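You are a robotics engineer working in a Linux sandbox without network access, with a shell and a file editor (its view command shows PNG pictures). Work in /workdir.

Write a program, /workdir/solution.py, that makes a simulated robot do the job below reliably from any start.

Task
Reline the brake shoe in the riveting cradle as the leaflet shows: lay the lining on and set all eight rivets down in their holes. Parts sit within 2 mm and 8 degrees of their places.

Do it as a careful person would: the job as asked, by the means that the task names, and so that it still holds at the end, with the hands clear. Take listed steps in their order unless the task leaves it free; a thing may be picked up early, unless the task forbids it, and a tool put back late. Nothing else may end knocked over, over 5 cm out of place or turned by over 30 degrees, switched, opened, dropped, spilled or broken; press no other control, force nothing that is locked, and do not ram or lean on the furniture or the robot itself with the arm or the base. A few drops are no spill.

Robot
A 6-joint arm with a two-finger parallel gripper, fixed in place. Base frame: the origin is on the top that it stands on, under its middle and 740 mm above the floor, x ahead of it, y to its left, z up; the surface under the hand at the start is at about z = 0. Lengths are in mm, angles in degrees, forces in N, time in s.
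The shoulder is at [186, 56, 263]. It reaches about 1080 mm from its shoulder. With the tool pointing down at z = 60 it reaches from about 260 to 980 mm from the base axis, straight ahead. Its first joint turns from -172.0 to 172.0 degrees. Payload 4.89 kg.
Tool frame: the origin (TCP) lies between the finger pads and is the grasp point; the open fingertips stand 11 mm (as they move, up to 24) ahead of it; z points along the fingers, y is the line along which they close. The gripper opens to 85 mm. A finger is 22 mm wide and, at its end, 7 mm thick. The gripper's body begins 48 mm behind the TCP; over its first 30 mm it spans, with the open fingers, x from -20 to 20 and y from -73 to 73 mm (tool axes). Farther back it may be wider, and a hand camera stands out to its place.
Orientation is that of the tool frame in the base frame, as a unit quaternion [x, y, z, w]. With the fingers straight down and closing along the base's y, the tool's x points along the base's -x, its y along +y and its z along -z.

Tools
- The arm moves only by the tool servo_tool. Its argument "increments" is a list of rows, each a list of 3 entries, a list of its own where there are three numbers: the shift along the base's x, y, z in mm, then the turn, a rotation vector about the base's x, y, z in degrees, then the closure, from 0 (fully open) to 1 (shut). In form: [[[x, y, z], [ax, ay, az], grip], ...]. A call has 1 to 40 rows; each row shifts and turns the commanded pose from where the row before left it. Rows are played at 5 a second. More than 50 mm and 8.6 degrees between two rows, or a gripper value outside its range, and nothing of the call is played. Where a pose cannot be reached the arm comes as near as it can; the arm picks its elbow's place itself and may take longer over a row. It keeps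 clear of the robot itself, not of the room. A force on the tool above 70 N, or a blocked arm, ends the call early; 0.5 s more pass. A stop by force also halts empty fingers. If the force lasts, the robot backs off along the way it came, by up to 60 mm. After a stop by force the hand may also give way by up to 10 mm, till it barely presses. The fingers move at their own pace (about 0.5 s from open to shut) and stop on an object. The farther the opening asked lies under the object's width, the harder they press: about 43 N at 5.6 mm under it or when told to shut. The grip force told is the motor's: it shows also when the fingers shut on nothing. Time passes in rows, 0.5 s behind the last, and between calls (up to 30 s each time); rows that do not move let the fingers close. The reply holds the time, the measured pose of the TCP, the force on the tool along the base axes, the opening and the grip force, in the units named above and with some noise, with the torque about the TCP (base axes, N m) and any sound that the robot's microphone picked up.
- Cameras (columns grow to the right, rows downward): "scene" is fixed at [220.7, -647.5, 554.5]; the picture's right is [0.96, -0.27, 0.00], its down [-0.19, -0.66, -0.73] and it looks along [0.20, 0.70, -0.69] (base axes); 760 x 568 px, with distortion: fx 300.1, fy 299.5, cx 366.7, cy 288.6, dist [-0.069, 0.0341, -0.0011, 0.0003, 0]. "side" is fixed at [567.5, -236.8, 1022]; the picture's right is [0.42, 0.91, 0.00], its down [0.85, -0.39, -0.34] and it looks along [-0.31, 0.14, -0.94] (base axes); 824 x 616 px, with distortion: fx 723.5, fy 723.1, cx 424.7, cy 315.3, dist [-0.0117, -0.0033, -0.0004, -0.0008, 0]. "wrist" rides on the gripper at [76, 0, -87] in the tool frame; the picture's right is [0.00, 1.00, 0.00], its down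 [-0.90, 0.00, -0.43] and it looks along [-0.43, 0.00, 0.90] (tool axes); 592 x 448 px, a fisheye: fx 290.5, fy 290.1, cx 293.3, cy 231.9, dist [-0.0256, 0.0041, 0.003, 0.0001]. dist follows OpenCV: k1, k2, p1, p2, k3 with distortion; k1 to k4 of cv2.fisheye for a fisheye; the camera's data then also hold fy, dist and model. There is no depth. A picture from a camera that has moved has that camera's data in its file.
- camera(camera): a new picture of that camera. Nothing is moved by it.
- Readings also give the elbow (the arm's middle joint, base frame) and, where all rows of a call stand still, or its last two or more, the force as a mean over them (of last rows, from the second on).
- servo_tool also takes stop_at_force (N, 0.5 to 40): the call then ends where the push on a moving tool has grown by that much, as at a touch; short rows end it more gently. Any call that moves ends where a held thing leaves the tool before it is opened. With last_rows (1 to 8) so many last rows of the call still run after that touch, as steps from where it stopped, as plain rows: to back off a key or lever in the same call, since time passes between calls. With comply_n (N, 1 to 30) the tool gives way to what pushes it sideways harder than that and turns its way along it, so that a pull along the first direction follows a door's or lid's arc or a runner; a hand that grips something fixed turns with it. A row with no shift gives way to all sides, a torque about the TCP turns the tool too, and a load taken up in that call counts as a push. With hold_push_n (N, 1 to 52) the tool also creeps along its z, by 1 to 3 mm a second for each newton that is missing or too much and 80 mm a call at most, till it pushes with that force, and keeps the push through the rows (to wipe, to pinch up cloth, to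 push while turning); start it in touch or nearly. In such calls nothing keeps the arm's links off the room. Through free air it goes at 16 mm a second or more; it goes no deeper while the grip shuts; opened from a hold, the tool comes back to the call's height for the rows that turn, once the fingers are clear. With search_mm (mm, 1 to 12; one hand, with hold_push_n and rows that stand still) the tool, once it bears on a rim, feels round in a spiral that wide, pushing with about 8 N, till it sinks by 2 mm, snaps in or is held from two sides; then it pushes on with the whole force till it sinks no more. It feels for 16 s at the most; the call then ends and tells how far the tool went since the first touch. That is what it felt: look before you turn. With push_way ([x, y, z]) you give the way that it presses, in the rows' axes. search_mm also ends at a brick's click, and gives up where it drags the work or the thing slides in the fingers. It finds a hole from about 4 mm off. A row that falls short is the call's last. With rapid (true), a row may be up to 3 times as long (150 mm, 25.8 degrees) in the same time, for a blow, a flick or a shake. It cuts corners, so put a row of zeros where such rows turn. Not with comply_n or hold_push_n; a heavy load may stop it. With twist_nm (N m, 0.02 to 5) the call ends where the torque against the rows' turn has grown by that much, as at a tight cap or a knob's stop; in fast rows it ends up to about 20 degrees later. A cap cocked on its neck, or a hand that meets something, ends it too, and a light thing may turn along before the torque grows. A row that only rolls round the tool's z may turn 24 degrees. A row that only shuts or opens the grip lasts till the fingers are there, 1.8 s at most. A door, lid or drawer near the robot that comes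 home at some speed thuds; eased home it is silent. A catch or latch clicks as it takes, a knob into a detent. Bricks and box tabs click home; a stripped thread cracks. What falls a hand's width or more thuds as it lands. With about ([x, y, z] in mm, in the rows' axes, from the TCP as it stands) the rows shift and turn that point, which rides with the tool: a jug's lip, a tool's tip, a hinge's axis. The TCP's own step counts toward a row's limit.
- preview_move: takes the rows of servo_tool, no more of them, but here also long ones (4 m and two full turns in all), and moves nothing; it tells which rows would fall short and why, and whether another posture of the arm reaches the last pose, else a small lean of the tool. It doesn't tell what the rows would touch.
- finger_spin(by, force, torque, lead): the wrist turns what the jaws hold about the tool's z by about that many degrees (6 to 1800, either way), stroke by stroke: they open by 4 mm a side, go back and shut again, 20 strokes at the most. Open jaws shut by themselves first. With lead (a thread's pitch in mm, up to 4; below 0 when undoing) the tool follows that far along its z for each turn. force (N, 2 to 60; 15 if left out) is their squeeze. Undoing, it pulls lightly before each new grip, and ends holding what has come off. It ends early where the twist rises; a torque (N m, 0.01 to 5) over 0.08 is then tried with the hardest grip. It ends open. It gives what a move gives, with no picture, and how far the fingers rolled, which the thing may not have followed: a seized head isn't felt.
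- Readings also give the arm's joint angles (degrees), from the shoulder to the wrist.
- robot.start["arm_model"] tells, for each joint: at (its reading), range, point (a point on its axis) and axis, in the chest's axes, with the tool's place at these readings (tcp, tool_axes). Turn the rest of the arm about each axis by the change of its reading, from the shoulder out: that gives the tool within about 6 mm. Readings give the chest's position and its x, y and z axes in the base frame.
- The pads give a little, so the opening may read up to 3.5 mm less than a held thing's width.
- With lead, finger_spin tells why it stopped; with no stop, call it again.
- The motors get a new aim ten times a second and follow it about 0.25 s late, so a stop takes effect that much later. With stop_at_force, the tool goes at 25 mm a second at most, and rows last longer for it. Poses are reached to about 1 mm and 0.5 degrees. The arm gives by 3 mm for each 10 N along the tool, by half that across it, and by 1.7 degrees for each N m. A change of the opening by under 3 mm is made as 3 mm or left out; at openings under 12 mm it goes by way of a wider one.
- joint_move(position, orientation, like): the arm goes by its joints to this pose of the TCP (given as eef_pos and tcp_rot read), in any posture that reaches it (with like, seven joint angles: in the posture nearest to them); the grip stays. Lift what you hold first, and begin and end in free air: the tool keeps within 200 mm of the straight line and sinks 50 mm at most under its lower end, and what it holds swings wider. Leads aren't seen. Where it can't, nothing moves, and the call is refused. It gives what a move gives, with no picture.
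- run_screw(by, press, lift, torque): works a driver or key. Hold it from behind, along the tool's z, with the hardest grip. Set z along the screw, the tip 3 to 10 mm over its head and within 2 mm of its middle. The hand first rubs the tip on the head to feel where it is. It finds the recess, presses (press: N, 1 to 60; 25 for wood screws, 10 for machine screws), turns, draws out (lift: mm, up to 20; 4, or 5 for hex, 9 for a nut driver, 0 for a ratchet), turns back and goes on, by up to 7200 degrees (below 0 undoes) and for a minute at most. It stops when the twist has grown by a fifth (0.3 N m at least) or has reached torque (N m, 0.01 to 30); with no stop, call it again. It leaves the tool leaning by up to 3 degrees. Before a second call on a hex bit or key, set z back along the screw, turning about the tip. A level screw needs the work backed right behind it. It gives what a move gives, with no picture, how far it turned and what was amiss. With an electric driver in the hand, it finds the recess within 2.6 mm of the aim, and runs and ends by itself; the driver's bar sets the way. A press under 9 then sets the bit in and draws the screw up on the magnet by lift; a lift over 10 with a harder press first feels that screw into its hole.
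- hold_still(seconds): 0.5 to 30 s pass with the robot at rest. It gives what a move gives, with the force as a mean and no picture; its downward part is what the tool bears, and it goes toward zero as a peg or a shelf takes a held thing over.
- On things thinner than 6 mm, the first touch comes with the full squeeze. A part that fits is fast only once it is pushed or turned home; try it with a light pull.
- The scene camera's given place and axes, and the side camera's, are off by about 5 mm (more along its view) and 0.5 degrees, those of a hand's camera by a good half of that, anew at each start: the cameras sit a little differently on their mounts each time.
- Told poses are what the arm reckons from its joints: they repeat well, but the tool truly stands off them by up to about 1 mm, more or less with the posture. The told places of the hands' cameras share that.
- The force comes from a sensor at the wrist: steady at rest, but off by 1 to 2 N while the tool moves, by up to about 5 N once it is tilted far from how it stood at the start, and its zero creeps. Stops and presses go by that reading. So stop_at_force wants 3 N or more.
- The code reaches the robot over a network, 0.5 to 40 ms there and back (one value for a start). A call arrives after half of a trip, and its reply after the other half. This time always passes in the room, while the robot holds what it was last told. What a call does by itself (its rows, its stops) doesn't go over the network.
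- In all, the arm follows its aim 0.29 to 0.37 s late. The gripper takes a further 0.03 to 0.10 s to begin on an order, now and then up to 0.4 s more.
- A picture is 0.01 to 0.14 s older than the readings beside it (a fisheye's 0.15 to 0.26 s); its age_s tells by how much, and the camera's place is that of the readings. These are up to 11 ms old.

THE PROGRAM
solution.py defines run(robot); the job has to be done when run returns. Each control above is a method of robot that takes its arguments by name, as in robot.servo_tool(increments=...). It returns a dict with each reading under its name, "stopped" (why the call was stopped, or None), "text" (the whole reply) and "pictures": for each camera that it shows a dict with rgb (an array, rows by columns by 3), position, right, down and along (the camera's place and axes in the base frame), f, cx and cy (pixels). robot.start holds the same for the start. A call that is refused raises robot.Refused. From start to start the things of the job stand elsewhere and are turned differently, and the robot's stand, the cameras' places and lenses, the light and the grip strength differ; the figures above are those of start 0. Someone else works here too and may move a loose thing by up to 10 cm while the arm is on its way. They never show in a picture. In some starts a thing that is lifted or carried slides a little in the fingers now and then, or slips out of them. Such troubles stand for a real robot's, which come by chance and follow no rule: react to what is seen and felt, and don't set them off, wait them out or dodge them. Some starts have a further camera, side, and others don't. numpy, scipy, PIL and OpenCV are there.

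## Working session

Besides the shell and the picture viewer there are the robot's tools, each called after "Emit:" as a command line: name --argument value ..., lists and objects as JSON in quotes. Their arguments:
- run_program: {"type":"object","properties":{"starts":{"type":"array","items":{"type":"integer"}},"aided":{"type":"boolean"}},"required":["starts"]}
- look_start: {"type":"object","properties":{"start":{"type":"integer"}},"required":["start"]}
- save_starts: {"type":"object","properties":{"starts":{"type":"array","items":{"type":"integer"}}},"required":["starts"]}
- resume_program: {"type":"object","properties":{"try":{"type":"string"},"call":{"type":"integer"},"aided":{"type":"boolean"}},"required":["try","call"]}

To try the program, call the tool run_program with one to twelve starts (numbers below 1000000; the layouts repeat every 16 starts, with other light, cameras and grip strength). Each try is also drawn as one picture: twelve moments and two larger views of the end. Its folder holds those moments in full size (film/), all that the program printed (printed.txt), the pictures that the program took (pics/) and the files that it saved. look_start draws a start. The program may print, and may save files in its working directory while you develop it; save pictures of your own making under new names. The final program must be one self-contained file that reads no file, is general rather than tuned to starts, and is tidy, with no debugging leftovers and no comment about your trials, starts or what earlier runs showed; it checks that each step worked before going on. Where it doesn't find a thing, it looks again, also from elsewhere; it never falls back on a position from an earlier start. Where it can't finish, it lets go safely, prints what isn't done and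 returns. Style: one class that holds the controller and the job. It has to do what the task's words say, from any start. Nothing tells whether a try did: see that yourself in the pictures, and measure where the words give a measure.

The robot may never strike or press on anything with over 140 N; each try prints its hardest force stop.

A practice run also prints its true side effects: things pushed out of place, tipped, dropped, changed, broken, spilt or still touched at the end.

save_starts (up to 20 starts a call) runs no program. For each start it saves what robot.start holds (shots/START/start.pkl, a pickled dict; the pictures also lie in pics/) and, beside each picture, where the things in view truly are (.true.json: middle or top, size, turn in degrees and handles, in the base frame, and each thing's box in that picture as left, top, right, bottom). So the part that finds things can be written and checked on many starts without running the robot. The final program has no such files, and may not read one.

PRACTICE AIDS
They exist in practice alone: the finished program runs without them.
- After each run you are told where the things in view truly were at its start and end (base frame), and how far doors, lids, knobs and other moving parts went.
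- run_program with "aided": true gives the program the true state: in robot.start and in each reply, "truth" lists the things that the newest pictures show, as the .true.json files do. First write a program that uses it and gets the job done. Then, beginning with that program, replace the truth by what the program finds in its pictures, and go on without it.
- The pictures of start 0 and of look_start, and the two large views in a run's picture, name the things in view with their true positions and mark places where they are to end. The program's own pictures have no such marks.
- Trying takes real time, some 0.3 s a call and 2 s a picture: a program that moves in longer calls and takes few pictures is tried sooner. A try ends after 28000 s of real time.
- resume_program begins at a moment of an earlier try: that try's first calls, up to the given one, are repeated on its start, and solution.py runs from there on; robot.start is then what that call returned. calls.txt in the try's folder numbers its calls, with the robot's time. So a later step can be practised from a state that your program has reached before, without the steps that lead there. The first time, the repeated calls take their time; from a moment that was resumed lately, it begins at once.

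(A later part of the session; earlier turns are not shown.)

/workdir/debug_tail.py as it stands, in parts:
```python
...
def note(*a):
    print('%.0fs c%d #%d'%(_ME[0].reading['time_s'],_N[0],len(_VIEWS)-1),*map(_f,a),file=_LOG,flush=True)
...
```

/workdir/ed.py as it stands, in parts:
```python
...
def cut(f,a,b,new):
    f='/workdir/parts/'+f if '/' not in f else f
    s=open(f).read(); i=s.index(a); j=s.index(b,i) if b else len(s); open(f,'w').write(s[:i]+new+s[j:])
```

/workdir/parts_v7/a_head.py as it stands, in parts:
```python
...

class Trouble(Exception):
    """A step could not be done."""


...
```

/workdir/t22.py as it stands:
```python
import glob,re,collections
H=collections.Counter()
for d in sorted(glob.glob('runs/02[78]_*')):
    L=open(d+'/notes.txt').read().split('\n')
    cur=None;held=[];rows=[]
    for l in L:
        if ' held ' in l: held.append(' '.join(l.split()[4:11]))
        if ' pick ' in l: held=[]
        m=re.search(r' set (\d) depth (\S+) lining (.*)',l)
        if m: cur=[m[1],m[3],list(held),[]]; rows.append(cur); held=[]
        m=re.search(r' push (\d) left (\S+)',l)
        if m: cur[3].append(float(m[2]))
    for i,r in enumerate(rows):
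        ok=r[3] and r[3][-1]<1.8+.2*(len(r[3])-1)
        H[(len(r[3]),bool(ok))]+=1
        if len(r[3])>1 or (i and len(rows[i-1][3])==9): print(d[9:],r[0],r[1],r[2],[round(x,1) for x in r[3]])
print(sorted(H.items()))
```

```bash
cd /workdir && sed -i 's/if m: cur\[3\]/if m and cur: cur[3]/' t22.py && python3 t22.py | cut -c1-260; grep -h " set \| push " runs/027_start3[0-9]/notes.txt | head -5
```

```text
start31 0 [-0.2 -0.1 -0.9] ['0.66 [0.2 -0.1 0.2] [-0.4 3.1 0.0]'] [5.1, 8.4, 1.8]
start31 2 [0.2 -0.7 -0.5] ['0.60 [0.6 -0.0 0.4] [0.9 3.3 -0.0]'] [5.2, 7.9, 4.3, 7.7, 6.8, 9.1, -0.6]
start32 2 [-1.8 -0.9 -0.4] ['0.55 [-0.2 -0.0 -0.1] [-0.4 1.7 0.0]'] [11.3, 11.4, 11.2, 11.4, 11.6, 11.4, 11.2, 11.2, 11.3]
start32 2 [-1.0 -1.3 -0.8] ['0.66 [0.6 0.0 0.4] [0.1 -0.8 -0.0]'] [10.6, 10.7, 10.9, 10.6, 10.8, 10.6, 10.6, 10.9, 10.8]
start32 2 [-0.2 -1.1 -0.5] ['0.58 [-0.5 0.0 -0.3] [0.2 1.8 -0.0]'] [11.5, 11.3, 11.4, 11.5, 11.3, 11.3, 11.4, 11.5, 11.5]
start32 2 [-0.2 0.4 -0.3] ['0.54 [-0.1 0.0 -0.0] [-0.0 1.1 0.0]'] [10.8, 11.1, 11.1, 11.2, 10.9, 10.9, 11.1, 11.0, 10.9]
start32 3 [0.3 -0.6 -0.1] ['0.65 [-0.6 -0.0 -0.4] [-0.1 1.1 -0.0]'] [-0.2]
start34 2 [-0.4 -0.8 -0.6] ['0.62 [0.4 -0.1 0.3] [0.9 1.8 0.0]'] [4.2, 4.5, 7.1, 8.4, -0.4]
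start35 0 [-0.0 0.4 -0.3] ['0.55 [-0.0 0.0 0.1] [1.0 4.7 -0.0]'] [7.1, 9.2, 0.7]
start36 2 [-1.3 0.0 -0.1] ['0.61 [0.9 -0.0 0.6] [0.4 0.6 0.0]'] [6.4, 7.1, 5.7, 7.1, 5.6, 5.8, 1.2]
start36 3 [-0.9 -0.3 -0.2] ['0.63 [0.8 -0.1 0.6] [0.8 0.0 0.0]'] [6.5, 6.3, 6.0, 4.0, 2.7, 2.9, 2.0]
start37 2 [-0.2 -0.1 -0.2] ['0.68 [0.8 -0.0 0.6] [-0.4 2.3 0.0]'] [3.5, 6.9, 6.1, 8.3, 6.9, 8.4, 6.7, 0.6]
start37 5 [0.0 -0.0 -0.0] ['0.67 [0.6 -0.1 0.3] [5.2 -3.1 -1.3]', '0.65 [0.1 0.1 0.1] [0.0 2.3 0.1]'] [3.2, 3.5, 6.7, 3.3, 0.1]
start37 6 [0.4 0.8 -0.1] ['0.69 [-0.5 -0.0 -0.3] [0.4 2.1 0.0]'] [5.8, 5.7, 6.0, 0.0]
start38 2 [0.3 -0.8 0.1] ['0.55 [-0.2 0.0 -0.1] [0.2 0.7 -0.0]'] [4.2, 4.8, 7.2, 7.5, 7.2, 9.4, 8.1, 7.9, 7.7]
start38 2 [0.9 -0.2 0.2] ['0.57 [-0.6 0.0 -0.4] [-0.0 2.7 -0.0]'] [0.4]
start38 6 [-0.9 -0.3 -0.5] ['0.65 [-0.2 0.1 -0.1] [-0.9 1.0 0.0]'] [7.7, 9.8, 0.6]
start38 7 [0.0 0.0 0.0] ['0.60 [1.0 -0.0 -0.0] [-0.2 -34.2 0.0]', '0.56 [-0.1 0.0 -0.0] [0.4 -0.3 0.1]'] [3.3, 3.4, 3.5, 3.2, 3.4, 3.3, 3.4, 3.2, 3.3]
start38 7 [0.0 0.0 0.0] ['0.58 [-2.9 0.1 -2.4] [4.6 8.2 -1.5]', '0.62 [0.1 -0.1 0.1] [-0.1 -0.3 -0.3]'] [8.3, 6.4, 8.1, 8.2, 8.2, 8.2, 8.2, 6.2, 8.3]
start38 7 [0.0 0.0 0.0] ['0.60 [0.0 -0.0 0.0] [-0.1 -0.0 -0.4]'] [7.8, 7.7, 7.6, 8.0, 6.8, 7.9, 8.0, 2.8]
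start39 0 [-0.2 -0.3 -0.2] ['0.60 [-0.6 0.1 -0.4] [-0.5 1.3 0.0]'] [4.2, 7.0, 7.1, 8.7, 3.5, 7.6, 8.5, 0.8]
start40 6 [-0.1 -0.8 -0.8] ['0.49 [-0.7 -0.1 -0.4] [5.3 0.5 0.0]'] [7.0, 0.8]
start41 4 [-0.4 0.6 0.1] ['0.60 [-0.3 -0.0 -0.2] [5.0 0.2 -0.1]'] [5.7, -0.5]
start42 7 [-0.2 0.4 -0.0] ['0.62 [-0.2 -0.1 -0.1] [0.4 1.0 0.0]'] [8.4, 9.7, 9.7, 7.5, 9.2, 7.6, 9.2, 9.0, 8.8]
start42 7 [0.4 0.6 -0.2] ['0.64 [-0.9 0.2 -0.5] [3.9 5.8 0.1]', '0.69 [0.2 0.0 0.1] [0.0 -0.9 -0.0]'] [0.6]
start44 5 [-1.3 -0.2 -0.0] ['0.62 [-0.1 0.1 -0.0] [0.2 1.3 0.0]'] [6.9, 2.9, 4.1, 2.3]
start45 6 [-0.4 -0.1 -0.4] ['0.66 [-0.7 0.0 -0.4] [0.5 1.5 -0.1]'] [7.5, 7.2, 2.1]
start45 7 [-0.6 -1.4 0.2] ['0.57 [-0.8 0.1 -0.6] [4.9 0.8 -0.9]'] [5.8, -0.1]
start46 0 [-0.1 0.2 -0.2] ['0.62 [-0.0 0.0 0.0] [-0.6 3.5 0.0]'] [4.7, 7.8, 0.1]
start46 4 [-0.3 0.4 0.0] ['0.58 [0.2 0.0 0.2] [0.3 1.1 0.0]'] [6.7, 9.1, 1.4]
start47 0 [-0.4 0.0 -0.3] ['0.54 [-0.0 0.0 -0.0] [1.1 1.6 0.0]'] [3.6, 7.0, 7.7, 6.4, 6.6, -0.1]
start47 7 [-0.3 -0.9 -0.7] ['0.62 [0.2 0.1 0.2] [0.7 1.6 0.0]'] [6.9, 7.2, 8.9, 8.3, 0.1]
start48 4 [-0.6 0.6 -1.0] ['0.62 [-0.3 0.1 -0.2] [3.6 -0.1 -0.0]'] [7.2, 9.2, 3.9, 8.0, 7.9, 9.3, 1.1]
start48 6 [-0.6 0.5 -0.3] ['0.60 [0.3 -0.2 0.3] [-0.4 1.4 -0.0]'] [6.9, 8.9, 4.7, 7.7, 7.0, 9.3, 9.1, 7.0, 7.2]
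start48 6 [-0.9 0.3 -0.1] ['0.64 [0.2 0.1 0.2] [0.6 1.8 -0.0]'] [0.8]
start48 7 [-0.9 0.3 -0.2] ['0.63 [0.3 0.0 0.2] [0.0 1.4 0.0]'] [6.4, 4.0, 7.0, 8.4, 1.0]
start49 0 [0.2 0.3 -0.1] ['0.67 [-0.4 -0.1 -0.3] [0.6 2.9 0.0]'] [4.5, 3.0, 3.5, 3.0, 2.6]
start51 2 [-0.8 -0.2 -0.0] ['0.63 [-0.0 -0.1 0.0] [0.5 1.7 -0.1]'] [2.6, 0.3]
start51 5 [0.0 0.3 -0.2] ['0.62 [1.0 0.0 0.8] [0.1 1.3 0.0]'] [7.0, 8.9, 4.0, 7.3, 0.3]
start52 7 [-0.8 -0.7 0.2] ['0.71 [-0.3 -0.0 -0.2] [5.0 -1.3 0.4]'] [6.3, 0.7]
start56 7 [-0.3 -0.2 -0.3] ['0.59 [0.7 0.0 0.5] [-0.4 1.4 0.0]'] [6.0, 0.3]
start59 3 [0.0 -0.4 -0.1] ['0.64 [0.0 -0.1 0.0] [0.6 -0.6 0.0]'] [4.5, 7.5, 7.4, 6.8, 0.9]
start72 0 [0.1 -0.0 -0.2] ['0.58 [0.5 -0.0 0.3] [0.9 1.2 0.0]'] [6.6, 7.2, -0.4]
start72 1 [0.0 0.0 -0.1] ['0.64 [0.1 -0.0 0.1] [-0.9 1.1 0.0]'] [4.1, 7.1, 0.1]
start72 3 [-0.2 -0.6 -0.3] ['0.65 [0.8 0.0 0.5] [-0.4 -0.1 -0.0]'] [4.6, 7.6, 7.8, 7.4, 8.0, 7.5, 7.7, 9.4, 7.6]
start72 3 [0.3 -1.4 -0.8] ['0.63 [0.0 -0.0 0.0] [-0.1 0.2 0.0]'] [0.2]
[((1, True), 160), ((2, True), 6), ((3, True), 8), ((4, True), 2), ((5, True), 7), ((6, True), 1), ((7, True), 4), ((8, True), 3), ((9, False), 9), ((9, True), 1)]
50s c31 #6 push 0 left 6.63
54s c32 #6 push 1 left 0.13
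123s c75 #17 set 0 depth 16.00 lining [-0.2 -0.1 -0.9]
126s c77 #17 push 0 left 5.13
128s c79 #17 push 1 left 8.39
```

```bash
cd /workdir && rm -rf parts_v7 && cp -r parts parts_v7 && python3 - <<'E'
from ed import *
cut('a_head.py','PECKS = ','\n\nclass Trouble','''PECKS = 1.3 * np.array([(0, 0), (-1, 0), (-0.5, -0.87), (0.5, -0.87),
                        (1, 0), (0.5, 0.87), (-0.5, 0.87)])
''')
E
sed -n 48,58p parts/a_head.py; ./build.sh; grep -c "note(" solution.py
```

```text
# The handling.
LINING_OPENING, PICK_OPENING, RELEASE_OPENING, SET_DEPTH = 74.0, 25.0, 22.0, 16.0
CARRY_HEIGHT, GRAZE = 36.0, 5.0
LINING_WIDTHS, RIVET_WIDTHS = (52.0, 59.0), (2.0, 24.0)
LINING_PLAY = (4.0, 4.0, 3.0, 2.5, 2.0, 2.0)
PECKS = 1.3 * np.array([(0, 0), (-1, 0), (-0.5, -0.87), (0.5, -0.87),
                        (1, 0), (0.5, 0.87), (-0.5, 0.87)])


class Trouble(Exception):
1896 solution.py
27
```

Emit:
run_program --starts '[80,81,82,83,84,85,86,87,88,89,90,91]'

```text
start 80: the program ran to its end; ended at 302 s after 194 calls; force stops 0; side effects: none; picture: runs/038_start80/film.png
truly, at the start (base frame, mm): new brake lining middle [286.0, 213.0, 32.0], turned -98.0 degrees; brass rivet middle [225.0, -30.0, 10.0], turned -107.0 degrees; brass rivet middle [396.0, -188.0, 10.0], turned 53.0 degrees; brass rivet middle [281.0, -229.0, 22.0], turned -98.0 degrees; brass rivet middle [348.0, -305.0, 22.0], turned -90.0 degrees; brass rivet middle [167.0, -301.0, 10.0], turned -59.0 degrees; brass rivet middle [348.0, -351.0, 22.0], turned -90.0 degrees; brass rivet middle [252.0, -377.0, 22.0], turned -80.0 degrees; brass rivet middle [427.0, -420.0, 22.0], turned 135.0 degrees; rivet board middle [343.0, -328.0, 10.0], turned -90.0 degrees
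truly, at the end (base frame, mm): new brake lining middle [311.0, -75.0, 89.0], turned -90.0 degrees; brass rivet middle [326.0, -49.0, 92.0], turned -47.0 degrees; brass rivet middle [295.0, -100.0, 92.0], turned 35.0 degrees; brass rivet middle [326.0, -100.0, 92.0], turned -100.0 degrees; brass rivet middle [295.0, -1.0, 76.0], turned -14.0 degrees; brass rivet middle [326.0, -1.0, 76.0], turned 10.0 degrees; brass rivet middle [295.0, -149.0, 77.0], turned 9.0 degrees; brass rivet middle [295.0, -49.0, 92.0], turned -33.0 degrees; brass rivet middle [326.0, -149.0, 77.0], turned -170.0 degrees; riveting cradle middle [310.0, -75.0, 49.0], turned -90.0 degrees; rivet board middle [343.0, -328.0, 10.0], turned -90.0 degrees; relining leaflet middle [571.0, -56.0, 133.0], turned -92.0 degrees; lining board middle [306.0, 210.0, 6.0], turned -98.0 degrees

start 81: the program ran to its end; ended at 294 s after 191 calls; force stops 0; side effects: none; picture: runs/038_start81/film.png
truly, at the start (base frame, mm): new brake lining middle [305.0, 244.0, 32.0], turned -83.0 degrees; brass rivet middle [225.0, -244.0, 22.0], turned -47.0 degrees; brass rivet middle [419.0, 35.0, 10.0], turned -69.0 degrees; brass rivet middle [260.0, -400.0, 22.0], turned -161.0 degrees; brass rivet middle [330.0, -275.0, 22.0], turned -81.0 degrees; brass rivet middle [209.0, -93.0, 10.0], turned 3.0 degrees; brass rivet middle [337.0, -320.0, 22.0], turned -81.0 degrees; brass rivet middle [185.0, -226.0, 10.0], turned 51.0 degrees; brass rivet middle [375.0, -288.0, 22.0], turned -79.0 degrees; rivet board middle [329.0, -298.0, 10.0], turned -81.0 degrees; relining leaflet middle [569.0, -15.0, 133.0], turned -93.0 degrees; riveting cradle middle [310.0, -25.0, 49.0],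 turned -90.0 degrees
truly, at the end (base frame, mm): new brake lining middle [310.0, -24.0, 89.0], turned -90.0 degrees; brass rivet middle [326.0, -50.0, 92.0], turned -60.0 degrees; brass rivet middle [325.0, 1.0, 92.0], turned -82.0 degrees; brass rivet middle [294.0, 1.0, 92.0], turned -161.0 degrees; brass rivet middle [294.0, 49.0, 76.0], turned 25.0 degrees; brass rivet middle [294.0, -50.0, 92.0], turned 56.0 degrees; brass rivet middle [325.0, -99.0, 77.0], turned -30.0 degrees; brass rivet middle [326.0, 49.0, 76.0], turned 127.0 degrees; brass rivet middle [294.0, -99.0, 77.0], turned -78.0 degrees; riveting cradle middle [310.0, -25.0, 49.0], turned -90.0 degrees; relining leaflet middle [569.0, -15.0, 133.0], turned -93.0 degrees; rivet board middle [329.0, -298.0, 10.0], turned -81.0 degrees; lining board middle [325.0, 246.0, 6.0], turned -83.0 degrees

start 82: the program ran to its end; ended at 677 s after 390 calls; force stops 0; side effects: none; picture: runs/038_start82/film.png
truly, at the start (base frame, mm): new brake lining middle [301.0, 198.0, 32.0], turned -88.0 degrees; brass rivet middle [212.0, -173.0, 10.0], turned -42.0 degrees; brass rivet middle [419.0, -26.0, 10.0], turned -26.0 degrees; brass rivet middle [169.0, -348.0, 10.0], turned -131.0 degrees; brass rivet middle [328.0, -327.0, 22.0], turned -86.0 degrees; brass rivet middle [259.0, -469.0, 10.0], turned -105.0 degrees; brass rivet middle [332.0, -373.0, 22.0], turned -86.0 degrees; brass rivet middle [238.0, -395.0, 22.0], turned 20.0 degrees; brass rivet middle [393.0, -188.0, 10.0], turned -117.0 degrees; rivet board middle [325.0, -350.0, 10.0], turned -86.0 degrees
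truly, at the end (base frame, mm): new brake lining middle [310.0, -75.0, 89.0], turned -90.0 degrees; brass rivet middle [294.0, -100.0, 92.0], turned -32.0 degrees; brass rivet middle [325.0, -49.0, 92.0], turned -45.0 degrees; brass rivet middle [326.0, -100.0, 92.0], turned -130.0 degrees; brass rivet middle [326.0, -1.0, 76.0], turned 11.0 degrees; brass rivet middle [294.0, -49.0, 92.0], turned -48.0 degrees; brass rivet middle [294.0, -149.0, 76.0], turned -29.0 degrees; brass rivet middle [294.0, -1.0, 76.0], turned 11.0 degrees; brass rivet middle [326.0, -149.0, 76.0], turned -170.0 degrees; riveting cradle middle [310.0, -75.0, 49.0], turned -90.0 degrees; relining leaflet middle [560.0, -48.0, 133.0], turned -90.0 degrees; rivet board middle [325.0, -350.0, 10.0], turned -86.0 degrees; lining board middle [321.0, 199.0, 6.0], turned -88.0 degrees

start 83: the program ran to its end; ended at 327 s after 212 calls; force stops 0; side effects: none; picture: runs/038_start83/film.png
truly, at the start (base frame, mm): new brake lining middle [293.0, 307.0, 32.0], turned -98.0 degrees; brass rivet middle [256.0, -127.0, 6.0], turned 170.0 degrees; brass rivet middle [392.0, 155.0, 10.0], turned -168.0 degrees; brass rivet middle [224.0, -53.0, 10.0], turned 32.0 degrees; brass rivet middle [332.0, -218.0, 22.0], turned -90.0 degrees; brass rivet middle [168.0, -317.0, 10.0], turned 104.0 degrees; brass rivet middle [332.0, -264.0, 22.0], turned -90.0 degrees; brass rivet middle [252.0, -345.0, 10.0], turned -135.0 degrees; brass rivet middle [409.0, -174.0, 22.0], turned 101.0 degrees; rivet board middle [327.0, -241.0, 10.0], turned -90.0 degrees; relining leaflet middle [552.0, 62.0, 133.0], turned -89.0 degrees; riveting cradle middle [310.0, 25.0, 49.0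], turned -90.0 degrees
truly, at the end (base frame, mm): new brake lining middle [309.0, 25.0, 89.0], turned -90.0 degrees; brass rivet middle [325.0, 99.0, 76.0], turned 168.0 degrees; brass rivet middle [294.0, -1.0, 92.0], turned 147.0 degrees; brass rivet middle [325.0, 51.0, 92.0], turned -32.0 degrees; brass rivet middle [325.0, -49.0, 76.0], turned -115.0 degrees; brass rivet middle [294.0, 99.0, 76.0], turned 149.0 degrees; brass rivet middle [294.0, -49.0, 76.0], turned -102.0 degrees; brass rivet middle [294.0, 51.0, 92.0], turned 169.0 degrees; brass rivet middle [325.0, 0.0, 92.0], turned 128.0 degrees; riveting cradle middle [310.0, 25.0, 49.0], turned -90.0 degrees; relining leaflet middle [552.0, 62.0, 133.0], turned -89.0 degrees; rivet board middle [327.0, -240.0, 10.0], turned -90.0 degrees; lining board middle [313.0, 304.0, 6.0], turned -98.0 degrees

start 84: the program ran to its end; ended at 342 s after 211 calls; force stops 0; side effects: none; picture: runs/038_start84/film.png
truly, at the start (base frame, mm): new brake lining middle [287.0, 291.0, 32.0], turned -91.0 degrees; brass rivet middle [263.0, -330.0, 22.0], turned 175.0 degrees; brass rivet middle [399.0, -258.0, 22.0], turned 79.0 degrees; brass rivet middle [183.0, -297.0, 10.0], turned 118.0 degrees; brass rivet middle [342.0, -212.0, 22.0], turned -93.0 degrees; brass rivet middle [190.0, -222.0, 10.0], turned -162.0 degrees; brass rivet middle [340.0, -258.0, 22.0], turned -93.0 degrees; brass rivet middle [292.0, -378.0, 10.0], turned -53.0 degrees; brass rivet middle [414.0, -350.0, 6.0], turned 8.0 degrees; rivet board middle [336.0, -235.0, 10.0], turned -93.0 degrees
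truly, at the end (base frame, mm): new brake lining middle [310.0, 25.0, 89.0], turned -90.0 degrees; brass rivet middle [295.0, -49.0, 76.0], turned 170.0 degrees; brass rivet middle [294.0, 99.0, 77.0], turned 127.0 degrees; brass rivet middle [326.0, 99.0, 77.0], turned -170.0 degrees; brass rivet middle [326.0, 50.0, 92.0], turned -12.0 degrees; brass rivet middle [294.0, -1.0, 92.0], turned -169.0 degrees; brass rivet middle [326.0, -1.0, 92.0], turned -99.0 degrees; brass rivet middle [294.0, 50.0, 92.0], turned -56.0 degrees; brass rivet middle [326.0, -49.0, 76.0], turned 31.0 degrees; riveting cradle middle [310.0, 25.0, 49.0], turned -90.0 degrees; relining leaflet middle [562.0, 49.0, 133.0], turned -88.0 degrees; rivet board middle [336.0, -235.0, 10.0], turned -93.0 degrees; lining board middle [307.0, 290.0, 6.0], turned -91.0 degrees

start 85: the program ran to its end; ended at 358 s after 232 calls; force stops 0; side effects: none; picture: runs/038_start85/film.png
truly, at the start (base frame, mm): new brake lining middle [294.0, 209.0, 32.0], turned -91.0 degrees; brass rivet middle [212.0, -205.0, 10.0], turned -178.0 degrees; brass rivet middle [403.0, -9.0, 10.0], turned 104.0 degrees; brass rivet middle [238.0, -446.0, 6.0], turned 68.0 degrees; brass rivet middle [320.0, -312.0, 22.0], turned -90.0 degrees; brass rivet middle [286.0, -293.0, 22.0], turned 132.0 degrees; brass rivet middle [320.0, -358.0, 22.0], turned -90.0 degrees; brass rivet middle [179.0, -419.0, 10.0], turned 23.0 degrees; brass rivet middle [347.0, -442.0, 10.0], turned 125.0 degrees; rivet board middle [315.0, -335.0, 10.0], turned -90.0 degrees
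truly, at the end (base frame, mm): new brake lining middle [310.0, -75.0, 89.0], turned -90.0 degrees; brass rivet middle [294.0, -101.0, 92.0], turned -176.0 degrees; brass rivet middle [326.0, -49.0, 92.0], turned 92.0 degrees; brass rivet middle [326.0, -149.0, 76.0], turned 39.0 degrees; brass rivet middle [326.0, -101.0, 92.0], turned -94.0 degrees; brass rivet middle [294.0, -1.0, 76.0], turned 102.0 degrees; brass rivet middle [326.0, -1.0, 76.0], turned -78.0 degrees; brass rivet middle [294.0, -149.0, 76.0], turned 28.0 degrees; brass rivet middle [294.0, -49.0, 92.0], turned 124.0 degrees; riveting cradle middle [310.0, -75.0, 49.0], turned -90.0 degrees; rivet board middle [315.0, -335.0, 10.0], turned -90.0 degrees; relining leaflet middle [575.0, -107.0, 133.0], turned -91.0 degrees; lining board middle [314.0, 209.0, 6.0], turned -91.0 degrees

start 86: the program ran to its end; ended at 319 s after 202 calls; force stops 0; side effects: none; picture: runs/038_start86/film.png
truly, at the start (base frame, mm): new brake lining middle [299.0, 197.0, 32.0], turned -90.0 degrees; brass rivet middle [224.0, -109.0, 10.0], turned 146.0 degrees; brass rivet middle [406.0, -443.0, 10.0], turned -170.0 degrees; brass rivet middle [210.0, -212.0, 10.0], turned 100.0 degrees; brass rivet middle [320.0, -312.0, 22.0], turned -90.0 degrees; brass rivet middle [304.0, -230.0, 10.0], turned -151.0 degrees; brass rivet middle [320.0, -358.0, 22.0], turned -90.0 degrees; brass rivet middle [303.0, -430.0, 22.0], turned -108.0 degrees; brass rivet middle [404.0, -158.0, 10.0], turned 146.0 degrees; rivet board middle [315.0, -335.0, 10.0], turned -90.0 degrees
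truly, at the end (base frame, mm): new brake lining middle [310.0, -75.0, 89.0], turned -90.0 degrees; brass rivet middle [325.0, -49.0, 92.0], turned 142.0 degrees; brass rivet middle [326.0, -1.0, 76.0], turned -103.0 degrees; brass rivet middle [294.0, -1.0, 76.0], turned -102.0 degrees; brass rivet middle [294.0, -149.0, 77.0], turned -88.0 degrees; brass rivet middle [325.0, -100.0, 92.0], turned -146.0 degrees; brass rivet middle [326.0, -149.0, 77.0], turned -102.0 degrees; brass rivet middle [294.0, -49.0, 92.0], turned -105.0 degrees; brass rivet middle [294.0, -100.0, 92.0], turned 127.0 degrees; riveting cradle middle [310.0, -75.0, 49.0], turned -90.0 degrees; rivet board middle [315.0, -335.0, 10.0], turned -90.0 degrees; relining leaflet middle [569.0, -42.0, 133.0], turned -93.0 degrees; lining board middle [319.0, 197.0, 6.0], turned -90.0 degrees

start 87: the program ran to its end; ended at 301 s after 193 calls; force stops 0; side effects: none; picture: runs/038_start87/film.png
truly, at the start (base frame, mm): new brake lining middle [295.0, 285.0, 32.0], turned -90.0 degrees; brass rivet middle [272.0, -127.0, 10.0], turned 100.0 degrees; brass rivet middle [400.0, -289.0, 22.0], turned 124.0 degrees; brass rivet middle [225.0, -319.0, 22.0], turned 106.0 degrees; brass rivet middle [320.0, -212.0, 22.0], turned -90.0 degrees; brass rivet middle [192.0, -290.0, 10.0], turned 15.0 degrees; brass rivet middle [320.0, -258.0, 22.0], turned -90.0 degrees; brass rivet middle [217.0, -216.0, 22.0], turned -145.0 degrees; brass rivet middle [394.0, -18.0, 10.0], turned 151.0 degrees; relining leaflet middle [557.0, 12.0, 133.0], turned -84.0 degrees; lining board middle [315.0, 285.0, 6.0], turned -90.0 degrees; riveting cradle middle [310.0, 25.0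, 49.0], turned -90.0 degrees
truly, at the end (base frame, mm): new brake lining middle [309.0, 25.0, 89.0], turned -90.0 degrees; brass rivet middle [294.0, 0.0, 92.0], turned 101.0 degrees; brass rivet middle [294.0, -49.0, 76.0], turned 127.0 degrees; brass rivet middle [294.0, 51.0, 92.0], turned 140.0 degrees; brass rivet middle [325.0, -1.0, 92.0], turned -85.0 degrees; brass rivet middle [325.0, -49.0, 76.0], turned 128.0 degrees; brass rivet middle [325.0, 99.0, 76.0], turned -30.0 degrees; brass rivet middle [294.0, 99.0, 76.0], turned -76.0 degrees; brass rivet middle [325.0, 51.0, 92.0], turned -169.0 degrees; riveting cradle middle [310.0, 25.0, 49.0], turned -90.0 degrees; relining leaflet middle [557.0, 12.0, 133.0], turned -84.0 degrees; rivet board middle [315.0, -235.0, 10.0], turned -90.0 degrees; lining board middle [315.0, 285.0, 6.0], turned -90.0 degrees; new pad board middle [220.0, -230.0, -163.0], turned -90.0 degrees

start 88: the program ran to its end; ended at 320 s after 206 calls; force stops 0; side effects: none; picture: runs/038_start88/film.png
truly, at the start (base frame, mm): new brake lining middle [300.0, 189.0, 32.0], turned -95.0 degrees; brass rivet middle [202.0, -404.0, 6.0], turned -90.0 degrees; brass rivet middle [341.0, -240.0, 22.0], turned 78.0 degrees; brass rivet middle [239.0, -457.0, 10.0], turned -71.0 degrees; brass rivet middle [320.0, -312.0, 22.0], turned -90.0 degrees; brass rivet middle [192.0, -454.0, 10.0], turned -143.0 degrees; brass rivet middle [320.0, -358.0, 22.0], turned -90.0 degrees; brass rivet middle [299.0, -466.0, 10.0], turned 95.0 degrees; brass rivet middle [391.0, -229.0, 10.0], turned 128.0 degrees; rivet board middle [315.0, -335.0, 10.0], turned -90.0 degrees; riveting cradle middle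 [310.0, -75.0, 49.0], turned -90.0 degrees; relining leaflet middle [563.0, -41.0, 133.0], turned -93.0 degrees
truly, at the end (base frame, mm): new brake lining middle [309.0, -75.0, 89.0], turned -90.0 degrees; brass rivet middle [325.0, -149.0, 77.0], turned -50.0 degrees; brass rivet middle [326.0, -49.0, 92.0], turned 100.0 degrees; brass rivet middle [326.0, -1.0, 76.0], turned 60.0 degrees; brass rivet middle [326.0, -100.0, 92.0], turned -99.0 degrees; brass rivet middle [294.0, -149.0, 77.0], turned -10.0 degrees; brass rivet middle [294.0, -1.0, 76.0], turned -10.0 degrees; brass rivet middle [294.0, -49.0, 92.0], turned 104.0 degrees; brass rivet middle [294.0, -100.0, 92.0], turned 105.0 degrees; riveting cradle middle [310.0, -75.0, 49.0], turned -90.0 degrees; relining leaflet middle [563.0, -41.0, 133.0], turned -93.0 degrees; rivet board middle [315.0, -335.0, 10.0], turned -90.0 degrees; lining board middle [320.0, 187.0, 6.0], turned -95.0 degrees

start 89: the program ran to its end; ended at 379 s after 254 calls; force stops 0; side effects: none; picture: runs/038_start89/film.png
truly, at the start (base frame, mm): new brake lining middle [291.0, 202.0, 32.0], turned -90.0 degrees; brass rivet middle [205.0, -390.0, 6.0], turned 109.0 degrees; brass rivet middle [379.0, -256.0, 22.0], turned 47.0 degrees; brass rivet middle [296.0, -412.0, 22.0], turned 161.0 degrees; brass rivet middle [314.0, -319.0, 22.0], turned -81.0 degrees; brass rivet middle [215.0, -199.0, 10.0], turned 29.0 degrees; brass rivet middle [321.0, -364.0, 22.0], turned -81.0 degrees; brass rivet middle [211.0, -89.0, 10.0], turned -59.0 degrees; brass rivet middle [402.0, -333.0, 22.0], turned -132.0 degrees; relining leaflet middle [556.0, -38.0, 133.0], turned -93.0 degrees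; riveting cradle middle [310.0, -75.0, 49.0], turned -90.0 degrees; rivet board middle [312.0, -342.0, 10.0], turned -81.0 degrees
truly, at the end (base frame, mm): new brake lining middle [311.0, -75.0, 89.0], turned -90.0 degrees; brass rivet middle [295.0, -149.0, 76.0], turned -127.0 degrees; brass rivet middle [326.0, -101.0, 92.0], turned 56.0 degrees; brass rivet middle [326.0, -149.0, 76.0], turned 170.0 degrees; brass rivet middle [295.0, -1.0, 77.0], turned 31.0 degrees; brass rivet middle [295.0, -101.0, 92.0], turned 34.0 degrees; brass rivet middle [295.0, -49.0, 92.0], turned -56.0 degrees; brass rivet middle [326.0, -49.0, 92.0], turned -7.0 degrees; brass rivet middle [326.0, -1.0, 77.0], turned -43.0 degrees; riveting cradle middle [310.0, -75.0, 49.0], turned -90.0 degrees; relining leaflet middle [556.0, -38.0, 133.0], turned -93.0 degrees; rivet board middle [311.0, -342.0, 10.0], turned -81.0 degrees; lining board middle [311.0, 202.0, 6.0], turned -90.0 degrees

start 90: the program ran to its end; ended at 292 s after 192 calls; force stops 0; side effects: none; picture: runs/038_start90/film.png
truly, at the start (base frame, mm): new brake lining middle [299.0, 195.0, 32.0], turned -99.0 degrees; brass rivet middle [304.0, -232.0, 10.0], turned -24.0 degrees; brass rivet middle [412.0, -146.0, 10.0], turned -179.0 degrees; brass rivet middle [202.0, -478.0, 10.0], turned 174.0 degrees; brass rivet middle [340.0, -317.0, 22.0], turned -87.0 degrees; brass rivet middle [180.0, -394.0, 10.0], turned -39.0 degrees; brass rivet middle [342.0, -363.0, 22.0], turned -87.0 degrees; brass rivet middle [232.0, -179.0, 10.0], turned -124.0 degrees; brass rivet middle [373.0, -444.0, 10.0], turned -180.0 degrees; relining leaflet middle [572.0, -101.0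, 133.0], turned -90.0 degrees; riveting cradle middle [310.0, -75.0, 49.0], turned -90.0 degrees
truly, at the end (base frame, mm): new brake lining middle [310.0, -75.0, 89.0], turned -90.0 degrees; brass rivet middle [326.0, -100.0, 92.0], turned -27.0 degrees; brass rivet middle [294.0, -100.0, 92.0], turned 146.0 degrees; brass rivet middle [326.0, -149.0, 76.0], turned -170.0 degrees; brass rivet middle [294.0, -1.0, 76.0], turned -53.0 degrees; brass rivet middle [294.0, -149.0, 76.0], turned -10.0 degrees; brass rivet middle [326.0, -1.0, 76.0], turned -30.0 degrees; brass rivet middle [325.0, -49.0, 92.0], turned -80.0 degrees; brass rivet middle [294.0, -49.0, 92.0], turned -169.0 degrees; riveting cradle middle [310.0, -75.0, 49.0], turned -90.0 degrees; relining leaflet middle [572.0, -101.0, 133.0], turned -90.0 degrees; rivet board middle [336.0, -340.0, 10.0], turned -87.0 degrees; lining board middle [319.0, 192.0, 6.0], turned -99.0 degrees

start 91: the program ran to its end; ended at 621 s after 412 calls; force stops 0; side effects: none; picture: runs/038_start91/film.png
truly, at the start (base frame, mm): new brake lining middle [53.0, 356.0, 32.0], turned -45.0 degrees; brass rivet middle [195.0, 109.0, 10.0], turned 122.0 degrees; brass rivet middle [576.0, -66.0, 10.0], turned 143.0 degrees; brass rivet middle [532.0, -102.0, 22.0], turned -16.0 degrees; brass rivet middle [474.0, 14.0, 22.0], turned -41.0 degrees; brass rivet middle [433.0, -72.0, 22.0], turned -133.0 degrees; brass rivet middle [508.0, -16.0, 22.0], turned -41.0 degrees; brass rivet middle [460.0, -124.0, 10.0], turned -52.0 degrees; brass rivet middle [505.0, 111.0, 22.0], turned -52.0 degrees; relining leaflet middle [435.0, 384.0, 133.0], turned -45.0 degrees; riveting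 cradle middle [272.0, 166.0, 49.0], turned -45.0 degrees; lining board middle [67.0, 371.0, 6.0], turned -45.0 degrees
truly, at the end (base frame, mm): new brake lining middle [272.0, 166.0, 89.0], turned -45.0 degrees; brass rivet middle [279.0, 137.0, 92.0], turned -9.0 degrees; brass rivet middle [335.0, 125.0, 76.0], turned 124.0 degrees; brass rivet middle [243.0, 173.0, 92.0], turned 21.0 degrees; brass rivet middle [265.0, 195.0, 92.0], turned -69.0 degrees; brass rivet middle [301.0, 159.0, 92.0], turned -125.0 degrees; brass rivet middle [231.0, 229.0, 76.0], turned 15.0 degrees; brass rivet middle [313.0, 102.0, 76.0], turned -81.0 degrees; brass rivet middle [208.0, 207.0, 76.0], turned -127.0 degrees; riveting cradle middle [272.0, 166.0, 49.0], turned -45.0 degrees; relining leaflet middle [435.0, 384.0, 133.0], turned -45.0 degrees; rivet board middle [488.0, -4.0, 10.0], turned -41.0 degrees; lining board middle [67.0, 370.0, 6.0], turned -45.0 degrees; new pad middle [418.0, -49.0, -135.0], turned -45.0 degrees; new pad middle [464.0, -3.0, -135.0], turned -45.0 degrees; pad retainer bar middle [361.0, -106.0, -150.0], turned 45.0 degrees
```

```bash
cd /workdir; sed -i 's#runs/02\[78\]_\*#runs/038_*#; s/==9)/==7)/' t22.py && python3 t22.py | cut -c1-220; grep -h -o "TROUBLE.*" runs/038_*/notes.txt | sort | uniq -c; for s in 82 91; do echo "== $s"; grep -v "stopped:\|way refused\| push " runs/038_start$s/notes.txt | cut -c1-150 | awk '/TROUBLE/{f=1} f' | head -48; done
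```

```text
start80 6 [0.1 0.3 0.0] ['0.57 [-0.2 -0.0 -0.1] [-0.0 -0.3 -0.0]'] [8.0, -0.1]
start82 6 [-1.2 0.0 -0.6] ['0.58 [0.2 -0.1 0.1] [0.4 2.0 0.0]'] [6.8, -0.0]
start84 7 [-1.3 -0.8 0.2] ['0.62 [0.3 0.0 0.3] [5.1 -1.8 0.7]'] [6.1, 7.0, 7.0, 8.2, 7.0, 6.3, 1.1]
start85 6 [-0.4 -1.1 -0.9] ['0.67 [-0.6 0.0 -0.4] [0.4 2.0 -0.0]'] [6.6, 7.1, 0.8]
start86 1 [0.3 -0.3 0.0] ['0.67 [0.0 -0.0 0.0] [1.0 1.1 0.0]'] [3.5, 0.3]
start87 0 [0.3 -0.0 -0.2] ['0.65 [0.7 -0.0 0.6] [-0.4 3.2 0.0]'] [4.2, 0.2]
start88 5 [0.4 -0.2 0.1] ['0.56 [-0.2 -0.1 -0.1] [0.1 0.8 -0.0]'] [7.4, 0.9]
start89 6 [-0.4 -0.4 -0.0] ['0.52 [0.8 -0.1 0.4] [4.6 12.3 -1.6]', '0.53 [-0.2 0.0 -0.2] [0.1 2.5 0.3]'] [4.7, 6.7, 5.5, 4.1, 2.5]
start89 7 [1.5 0.3 -0.4] ['0.64 [0.5 -0.1 0.4] [-0.0 1.1 0.0]'] [3.4, 3.3, 1.2]
start91 0 [-0.3 0.1 -0.3] ['0.60 [1.3 0.0 0.9] [-0.0 1.7 0.0]', '0.58 [0.3 0.0 0.1] [-0.2 -1.9 0.0]'] [7.9, 8.0, 9.9, 9.7, 9.6, 9.7, 7.8]
start91 0 [-0.7 -0.3 -0.2] ['0.66 [-0.9 -0.1 -0.5] [0.1 4.2 0.0]'] [7.8, 6.0, 9.1, 9.9, 8.7, 8.4, 6.7]
start91 0 [-0.7 -0.1 -0.3] ['0.53 [0.6 0.1 0.5] [0.1 0.1 0.0]'] [4.0, 3.7, 6.8, 7.7, 8.6, 7.4, 7.9]
start91 0 [-0.5 -0.5 -0.6] ['0.59 [-0.1 -0.1 -0.1] [-0.1 1.0 -0.0]'] [6.8, 5.2, 5.2, 8.6, 9.1, 4.6, 4.0]
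start91 0 [0.5 -0.9 -0.3] ['0.66 [0.1 0.0 0.1] [-0.7 -0.2 -0.0]'] [0.2]
start91 5 [0.9 -0.8 -0.5] ['0.61 [-0.1 0.0 -0.0] [1.2 1.1 0.0]'] [6.7, 7.5, 1.8]
[((1, True), 86), ((2, True), 5), ((3, True), 3), ((5, True), 1), ((7, False), 4), ((7, True), 1)]
      4 TROUBLE a part slipped out of the fingers
      4 TROUBLE a rivet does not go into its hole
      4 TROUBLE a rivet had to be put down again
      3 TROUBLE a rivet is not as it was seen
      3 TROUBLE the arm fell short of its aim
      3 TROUBLE the part is not between the fingers
== 82
164s c102 #22 TROUBLE the part is not between the fingers
173s c112 #25 rivets ((0.58 (329 -327 33) 1.00) (0.58 (447 -231 8) 0.20))
180s c115 #26 pick [212.3 -173.6 21.0] match 0.93 [-0.2 0.1 0.0] [0.0 0.0 0.0] cost 2.81 lean 0.00 hold 0.00 [-84.2 12.6 137.5 -29.8 -90.0 -104.2] Fal
190s c122 #27 held 0.63 [0.2 -0.0 0.1] [0.2 1.6 0.0] cost 2.12 lean 8.65 [-60.6 11.5 127.3 -48.9 -86.0 -80.9]
190s c122 #27 set 2 depth 16.00 lining [-0.0 0.1 -0.0]
196s c127 #28 seat 2 seated (0.55 1.00 1.00 0.00)
200s c130 #29 pick [169.3 -348.6 21.0] match 0.82 [0.4 0.2 0.0] [0.0 0.0 0.0] cost 2.41 lean 0.00 hold 0.00 [-94.1 27.0 113.9 -39.1 -90.0 -54.1] False
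210s c137 #30 held 0.56 [0.2 -0.0 0.1] [0.2 0.2 -0.0] cost 2.38 lean 8.65 [-54.7 14.8 122.6 -49.8 -85.3 -15.0]
210s c137 #30 set 3 depth 16.00 lining [-0.1 -0.6 -0.0]
217s c142 #31 seat 3 seated (0.52 1.00 1.00 0.00)
221s c145 #32 pick [238.8 -395.0 33.0] match 0.85 [-0.4 -0.8 0.0] [0.0 0.0 0.0] cost 7.45 lean 0.00 hold 0.00 [-83.6 32.7 101.1 -46.2 -90.0 -13.6] Fal
232s c152 #33 held 0.54 [-0.1 0.0 -0.1] [-0.5 -0.0 0.0] cost 6.92 lean 27.46 [1.7 16.1 129.4 -35.7 -117.4 71.9]
232s c152 #33 set 4 depth 16.00 lining [-0.5 0.2 -0.1]
239s c157 #34 seat 4 seated (0.53 1.00 1.00 0.00)
257s c166 #37 rivets ((0.70 (329 -327 33) 1.00) (0.56 (447 -231 8) 0.20))
262s c169 #38 pick [328.9 -327.0 33.0] match 0.69 [-0.4 -0.2 0.0] [0.0 0.0 0.0] cost 9.42 lean 0.00 hold 0.00 [-69.0 31.6 103.0 -45.4 -90.0 131.0] Fal
274s c176 #39 held 0.57 [0.6 -0.2 0.4] [-3.7 0.6 0.0] cost 6.67 lean 27.46 [1.5 19.1 124.6 -37.3 -117.4 111.6]
274s c176 #39 set 5 depth 16.00 lining [-0.7 0.2 0.1]
280s c181 #40 seat 5 seated (0.53 1.00 1.00 0.00)
304s c184 #41 pick [447.1 -231.1 8.4] match 0.65 [0.8 0.1 0.0] [-0.0 0.0 3.6] cost 5.07 lean 0.00 hold 77.50 [-48.9 35.7 100.7 -43.6 -90.0 107.5] True
315s c190 #41 TROUBLE a part slipped out of the fingers
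323s c199 #44 rivets ()
334s c208 #47 rivets ()
334s c208 #47 flip
370s c231 #54 leaflet 1.00
370s c231 #54 board 0.97 [322.1 -351.3]
370s c231 #54 board 1.00 [322.1 196.7]
370s c231 #54 rivets ((0.53 (332 -373 33) 1.00) (0.35 (357 69 8) 0.20))
383s c240 #57 rivets ((0.48 (332 -373 33) 1.00))
391s c243 #58 pick [331.6 -373.3 33.0] match 0.66 [0.4 -0.1 0.0] [0.0 0.0 0.0] cost 5.91 lean 0.00 hold 0.00 [-70.8 16.1 129.1 145.2 90.0 -30.8] False
400s c250 #59 held 0.58 [0.2 -0.1 0.1] [0.4 2.0 0.0] cost 6.14 lean 26.74 [-71.7 -0.6 138.7 112.4 82.1 -78.5]
400s c250 #59 set 6 depth 16.00 lining [-1.2 0.0 -0.6]
410s c257 #60 seat 6 seated (0.57 1.00 1.00 0.00)
420s c266 #63 rivets ((0.56 (356 69 6) 0.40))
433s c269 #64 pick [355.6 69.5 5.9] match 0.39 [-0.8 -0.8 0.0] [-0.0 -0.0 -0.8] cost 26.42 lean 0.00 hold 66.01 [-12.4 4.0 154.6 158.5 90.0 -126.7] Tr
433s c269 #64 TROUBLE a rivet is not as it was seen
444s c278 #67 rivets ((0.54 (356 69 8) 0.20))
470s c281 #68 pick [356.0 68.9 8.4] match 0.67 [0.4 -0.4 0.0] [-0.0 0.0 1.8] cost 7.00 lean 0.00 hold 77.50 [-14.0 4.0 153.7 157.7 90.0 91.0] True 30.
476s c285 #68 TROUBLE a part slipped out of the fingers
483s c292 #70 flip
496s c297 #71 rivets ((0.58 (387 81 8) 0.20))
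504s c306 #74 rivets ((0.52 (387 80 8) 0.20))
525s c309 #75 pick [387.1 80.0 8.4] match 0.57 [-0.7 -0.5 0.0] [0.0 -0.0 2.6] cost 7.47 lean 0.00 hold 77.50 [-12.2 25.7 119.5 -34.9 -90.0 99.2] True 
531s c313 #75 TROUBLE a part slipped out of the fingers
540s c323 #78 rivets ((0.64 (394 88 8) 0.20))
546s c332 #81 rivets ((0.55 (392 90 8) 0.20))
572s c335 #82 pick [392.1 90.1 8.4] match 0.50 [0.8 -0.6 0.0] [0.0 -0.0 -8.1] cost 13.16 lean 0.00 hold 77.50 [-10.8 25.8 119.2 -35.0 -90.0 -92.2] Tru
572s c335 #82 TROUBLE a rivet is not as it was seen
== 91
147s c93 #18 TROUBLE a rivet does not go into its hole
151s c97 #19 held 0.66 [-0.9 -0.1 -0.5] [0.1 4.2 0.0] cost 2.53 lean 8.85 [22.3 5.7 130.2 -40.7 -98.2 -42.8]
151s c97 #19 set 0 depth 17.00 lining [-0.7 -0.3 -0.2]
171s c112 #19 TROUBLE a rivet does not go into its hole
176s c116 #20 held 0.69 [-0.0 0.0 -0.0] [-0.2 1.3 0.0] cost 1.43 lean 4.23 [62.2 26.0 118.0 -40.1 -90.8 -12.7]
176s c116 #20 aside [84.4 326.0 53.2] 5.53 1.00
183s c120 #20 TROUBLE a rivet had to be put down again
192s c129 #23 rivets ((0.96 (82 323 33) 1.00))
202s c138 #26 rivets ((0.92 (194 109 21) 1.00))
209s c147 #29 rivets ((0.93 (195 109 21) 1.00))
222s c152 #30 pick [194.6 109.0 21.0] match 0.87 [0.7 -0.2 0.0] [0.0 0.0 0.0] cost 50.26 lean 10.00 hold 10.00 [4.5 14.6 139.7 -32.8 -97.1 135.0] Fals
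232s c159 #31 held 0.53 [0.6 0.1 0.5] [0.1 0.1 0.0] cost 10.55 lean 19.04 [33.0 9.6 127.8 -40.5 -108.9 87.9]
232s c159 #31 set 0 depth 15.00 lining [-0.7 -0.1 -0.3]
252s c174 #31 TROUBLE a rivet does not go into its hole
260s c178 #32 held 0.59 [-0.1 -0.1 -0.1] [-0.1 1.0 -0.0] cost 8.01 lean 1.77 [12.2 4.4 131.7 -42.9 -88.5 -112.8]
260s c178 #32 set 0 depth 15.25 lining [-0.5 -0.5 -0.6]
280s c193 #32 TROUBLE a rivet does not go into its hole
285s c197 #33 held 0.59 [-0.2 0.0 -0.1] [0.0 -0.7 0.0] cost 2.44 lean 8.74 [54.8 20.2 125.6 -31.3 -81.7 -69.9]
285s c197 #33 aside [83.4 325.6 53.3] 9.47 1.00
286s c198 #33 TROUBLE the arm fell short of its aim
288s c199 #33 TROUBLE the arm fell short of its aim
290s c202 #34 held 0.61 [-0.2 -0.0 -0.1] [-0.0 0.1 -0.0] cost 2.16 lean 9.52 [69.7 27.3 113.8 -36.6 -80.8 -75.0]
290s c202 #34 aside [19.5 389.4 53.0] 9.45 1.00
297s c206 #34 TROUBLE a rivet had to be put down again
304s c215 #37 rivets ((0.92 (20 388 33) 1.00) (0.81 (82 323 33) 1.00))
311s c221 #39 flip
325s c226 #40 rivets ()
332s c235 #43 rivets ()
332s c235 #43 flip
346s c240 #44 pick [82.2 323.3 33.0] match 0.99 [-0.1 0.0 0.0] [0.0 0.0 0.0] cost 6.44 lean 0.00 hold 0.00 [61.6 21.3 120.8 -37.9 -90.0 -118.4] False 
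356s c247 #45 held 0.66 [0.1 0.0 0.1] [-0.7 -0.2 -0.0] cost 2.47 lean 9.10 [22.9 6.1 129.9 -40.8 -98.5 -142.2]
356s c247 #45 set 0 depth 16.00 lining [0.5 -0.9 -0.3]
363s c252 #46 seat 0 seated (0.51 1.00 1.00 0.00)
367s c255 #47 pick [504.7 109.8 33.0] match 0.87 [-0.4 0.8 0.0] [0.0 0.0 0.0] cost 2.45 lean 0.00 hold 0.00 [-3.1 35.2 96.4 -48.3 -90.0 -123.1] False 
373s c259 #47 TROUBLE the part is not between the fingers
385s c269 #50 rivets ((0.81 (442 72 20) 0.20) (0.79 (507 -16 33) 1.00) (0.72 (473 15 33) 1.00))
391s c272 #51 pick [473.1 14.7 33.0] match 0.90 [0.5 -0.2 0.0] [0.0 0.0 0.0] cost 2.61 lean 0.00 hold 0.00 [-16.9 30.6 104.9 -44.6 -90.0 113.1] False 
401s c279 #52 held 0.65 [0.3 0.0 0.2] [0.2 0.3 -0.0] cost 2.53 lean 9.10 [25.6 10.4 124.7 -42.0 -98.6 155.5]
401s c279 #52 set 1 depth 16.00 lining [0.7 -0.7 0.0]
408s c284 #53 seat 1 seated (0.53 1.00 1.00 0.00)
412s c287 #54 pick [20.4 388.3 33.0] match 0.90 [-0.1 0.2 0.0] [0.0 0.0 0.0] cost 3.16 lean 0.00 hold 0.00 [75.8 28.2 109.1 -42.7 -90.0 165.8] False 2
424s c294 #55 held 0.69 [-0.1 -0.0 -0.0] [0.3 2.2 0.0] cost 3.17 lean 8.90 [-7.1 10.6 128.1 -48.4 -84.6 127.8]
424s c294 #55 set 2 depth 16.00 lining [0.6 -1.0 -0.4]
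430s c299 #56 seat 2 seated (0.57 1.00 1.00 0.00)
434s c302 #57 pick [431.9 -71.8 33.0] match 0.65 [0.5 -0.1 0.0] [0.0 0.0 0.0] cost 2.28 lean 0.00 hold 0.00 [-31.6 27.0 111.2 -41.8 -90.0 138.4] False
444s c309 #58 held 0.65 [-0.5 -0.1 -0.3] [-0.9 2.0 0.0] cost 2.28 lean 8.90 [-1.7 14.2 123.1 -49.3 -84.0 153.2]
444s c309 #58 set 3 depth 16.00 lining [1.1 -0.8 -0.2]
450s c314 #59 seat 3 seated (0.56 1.00 1.00 0.00)
```

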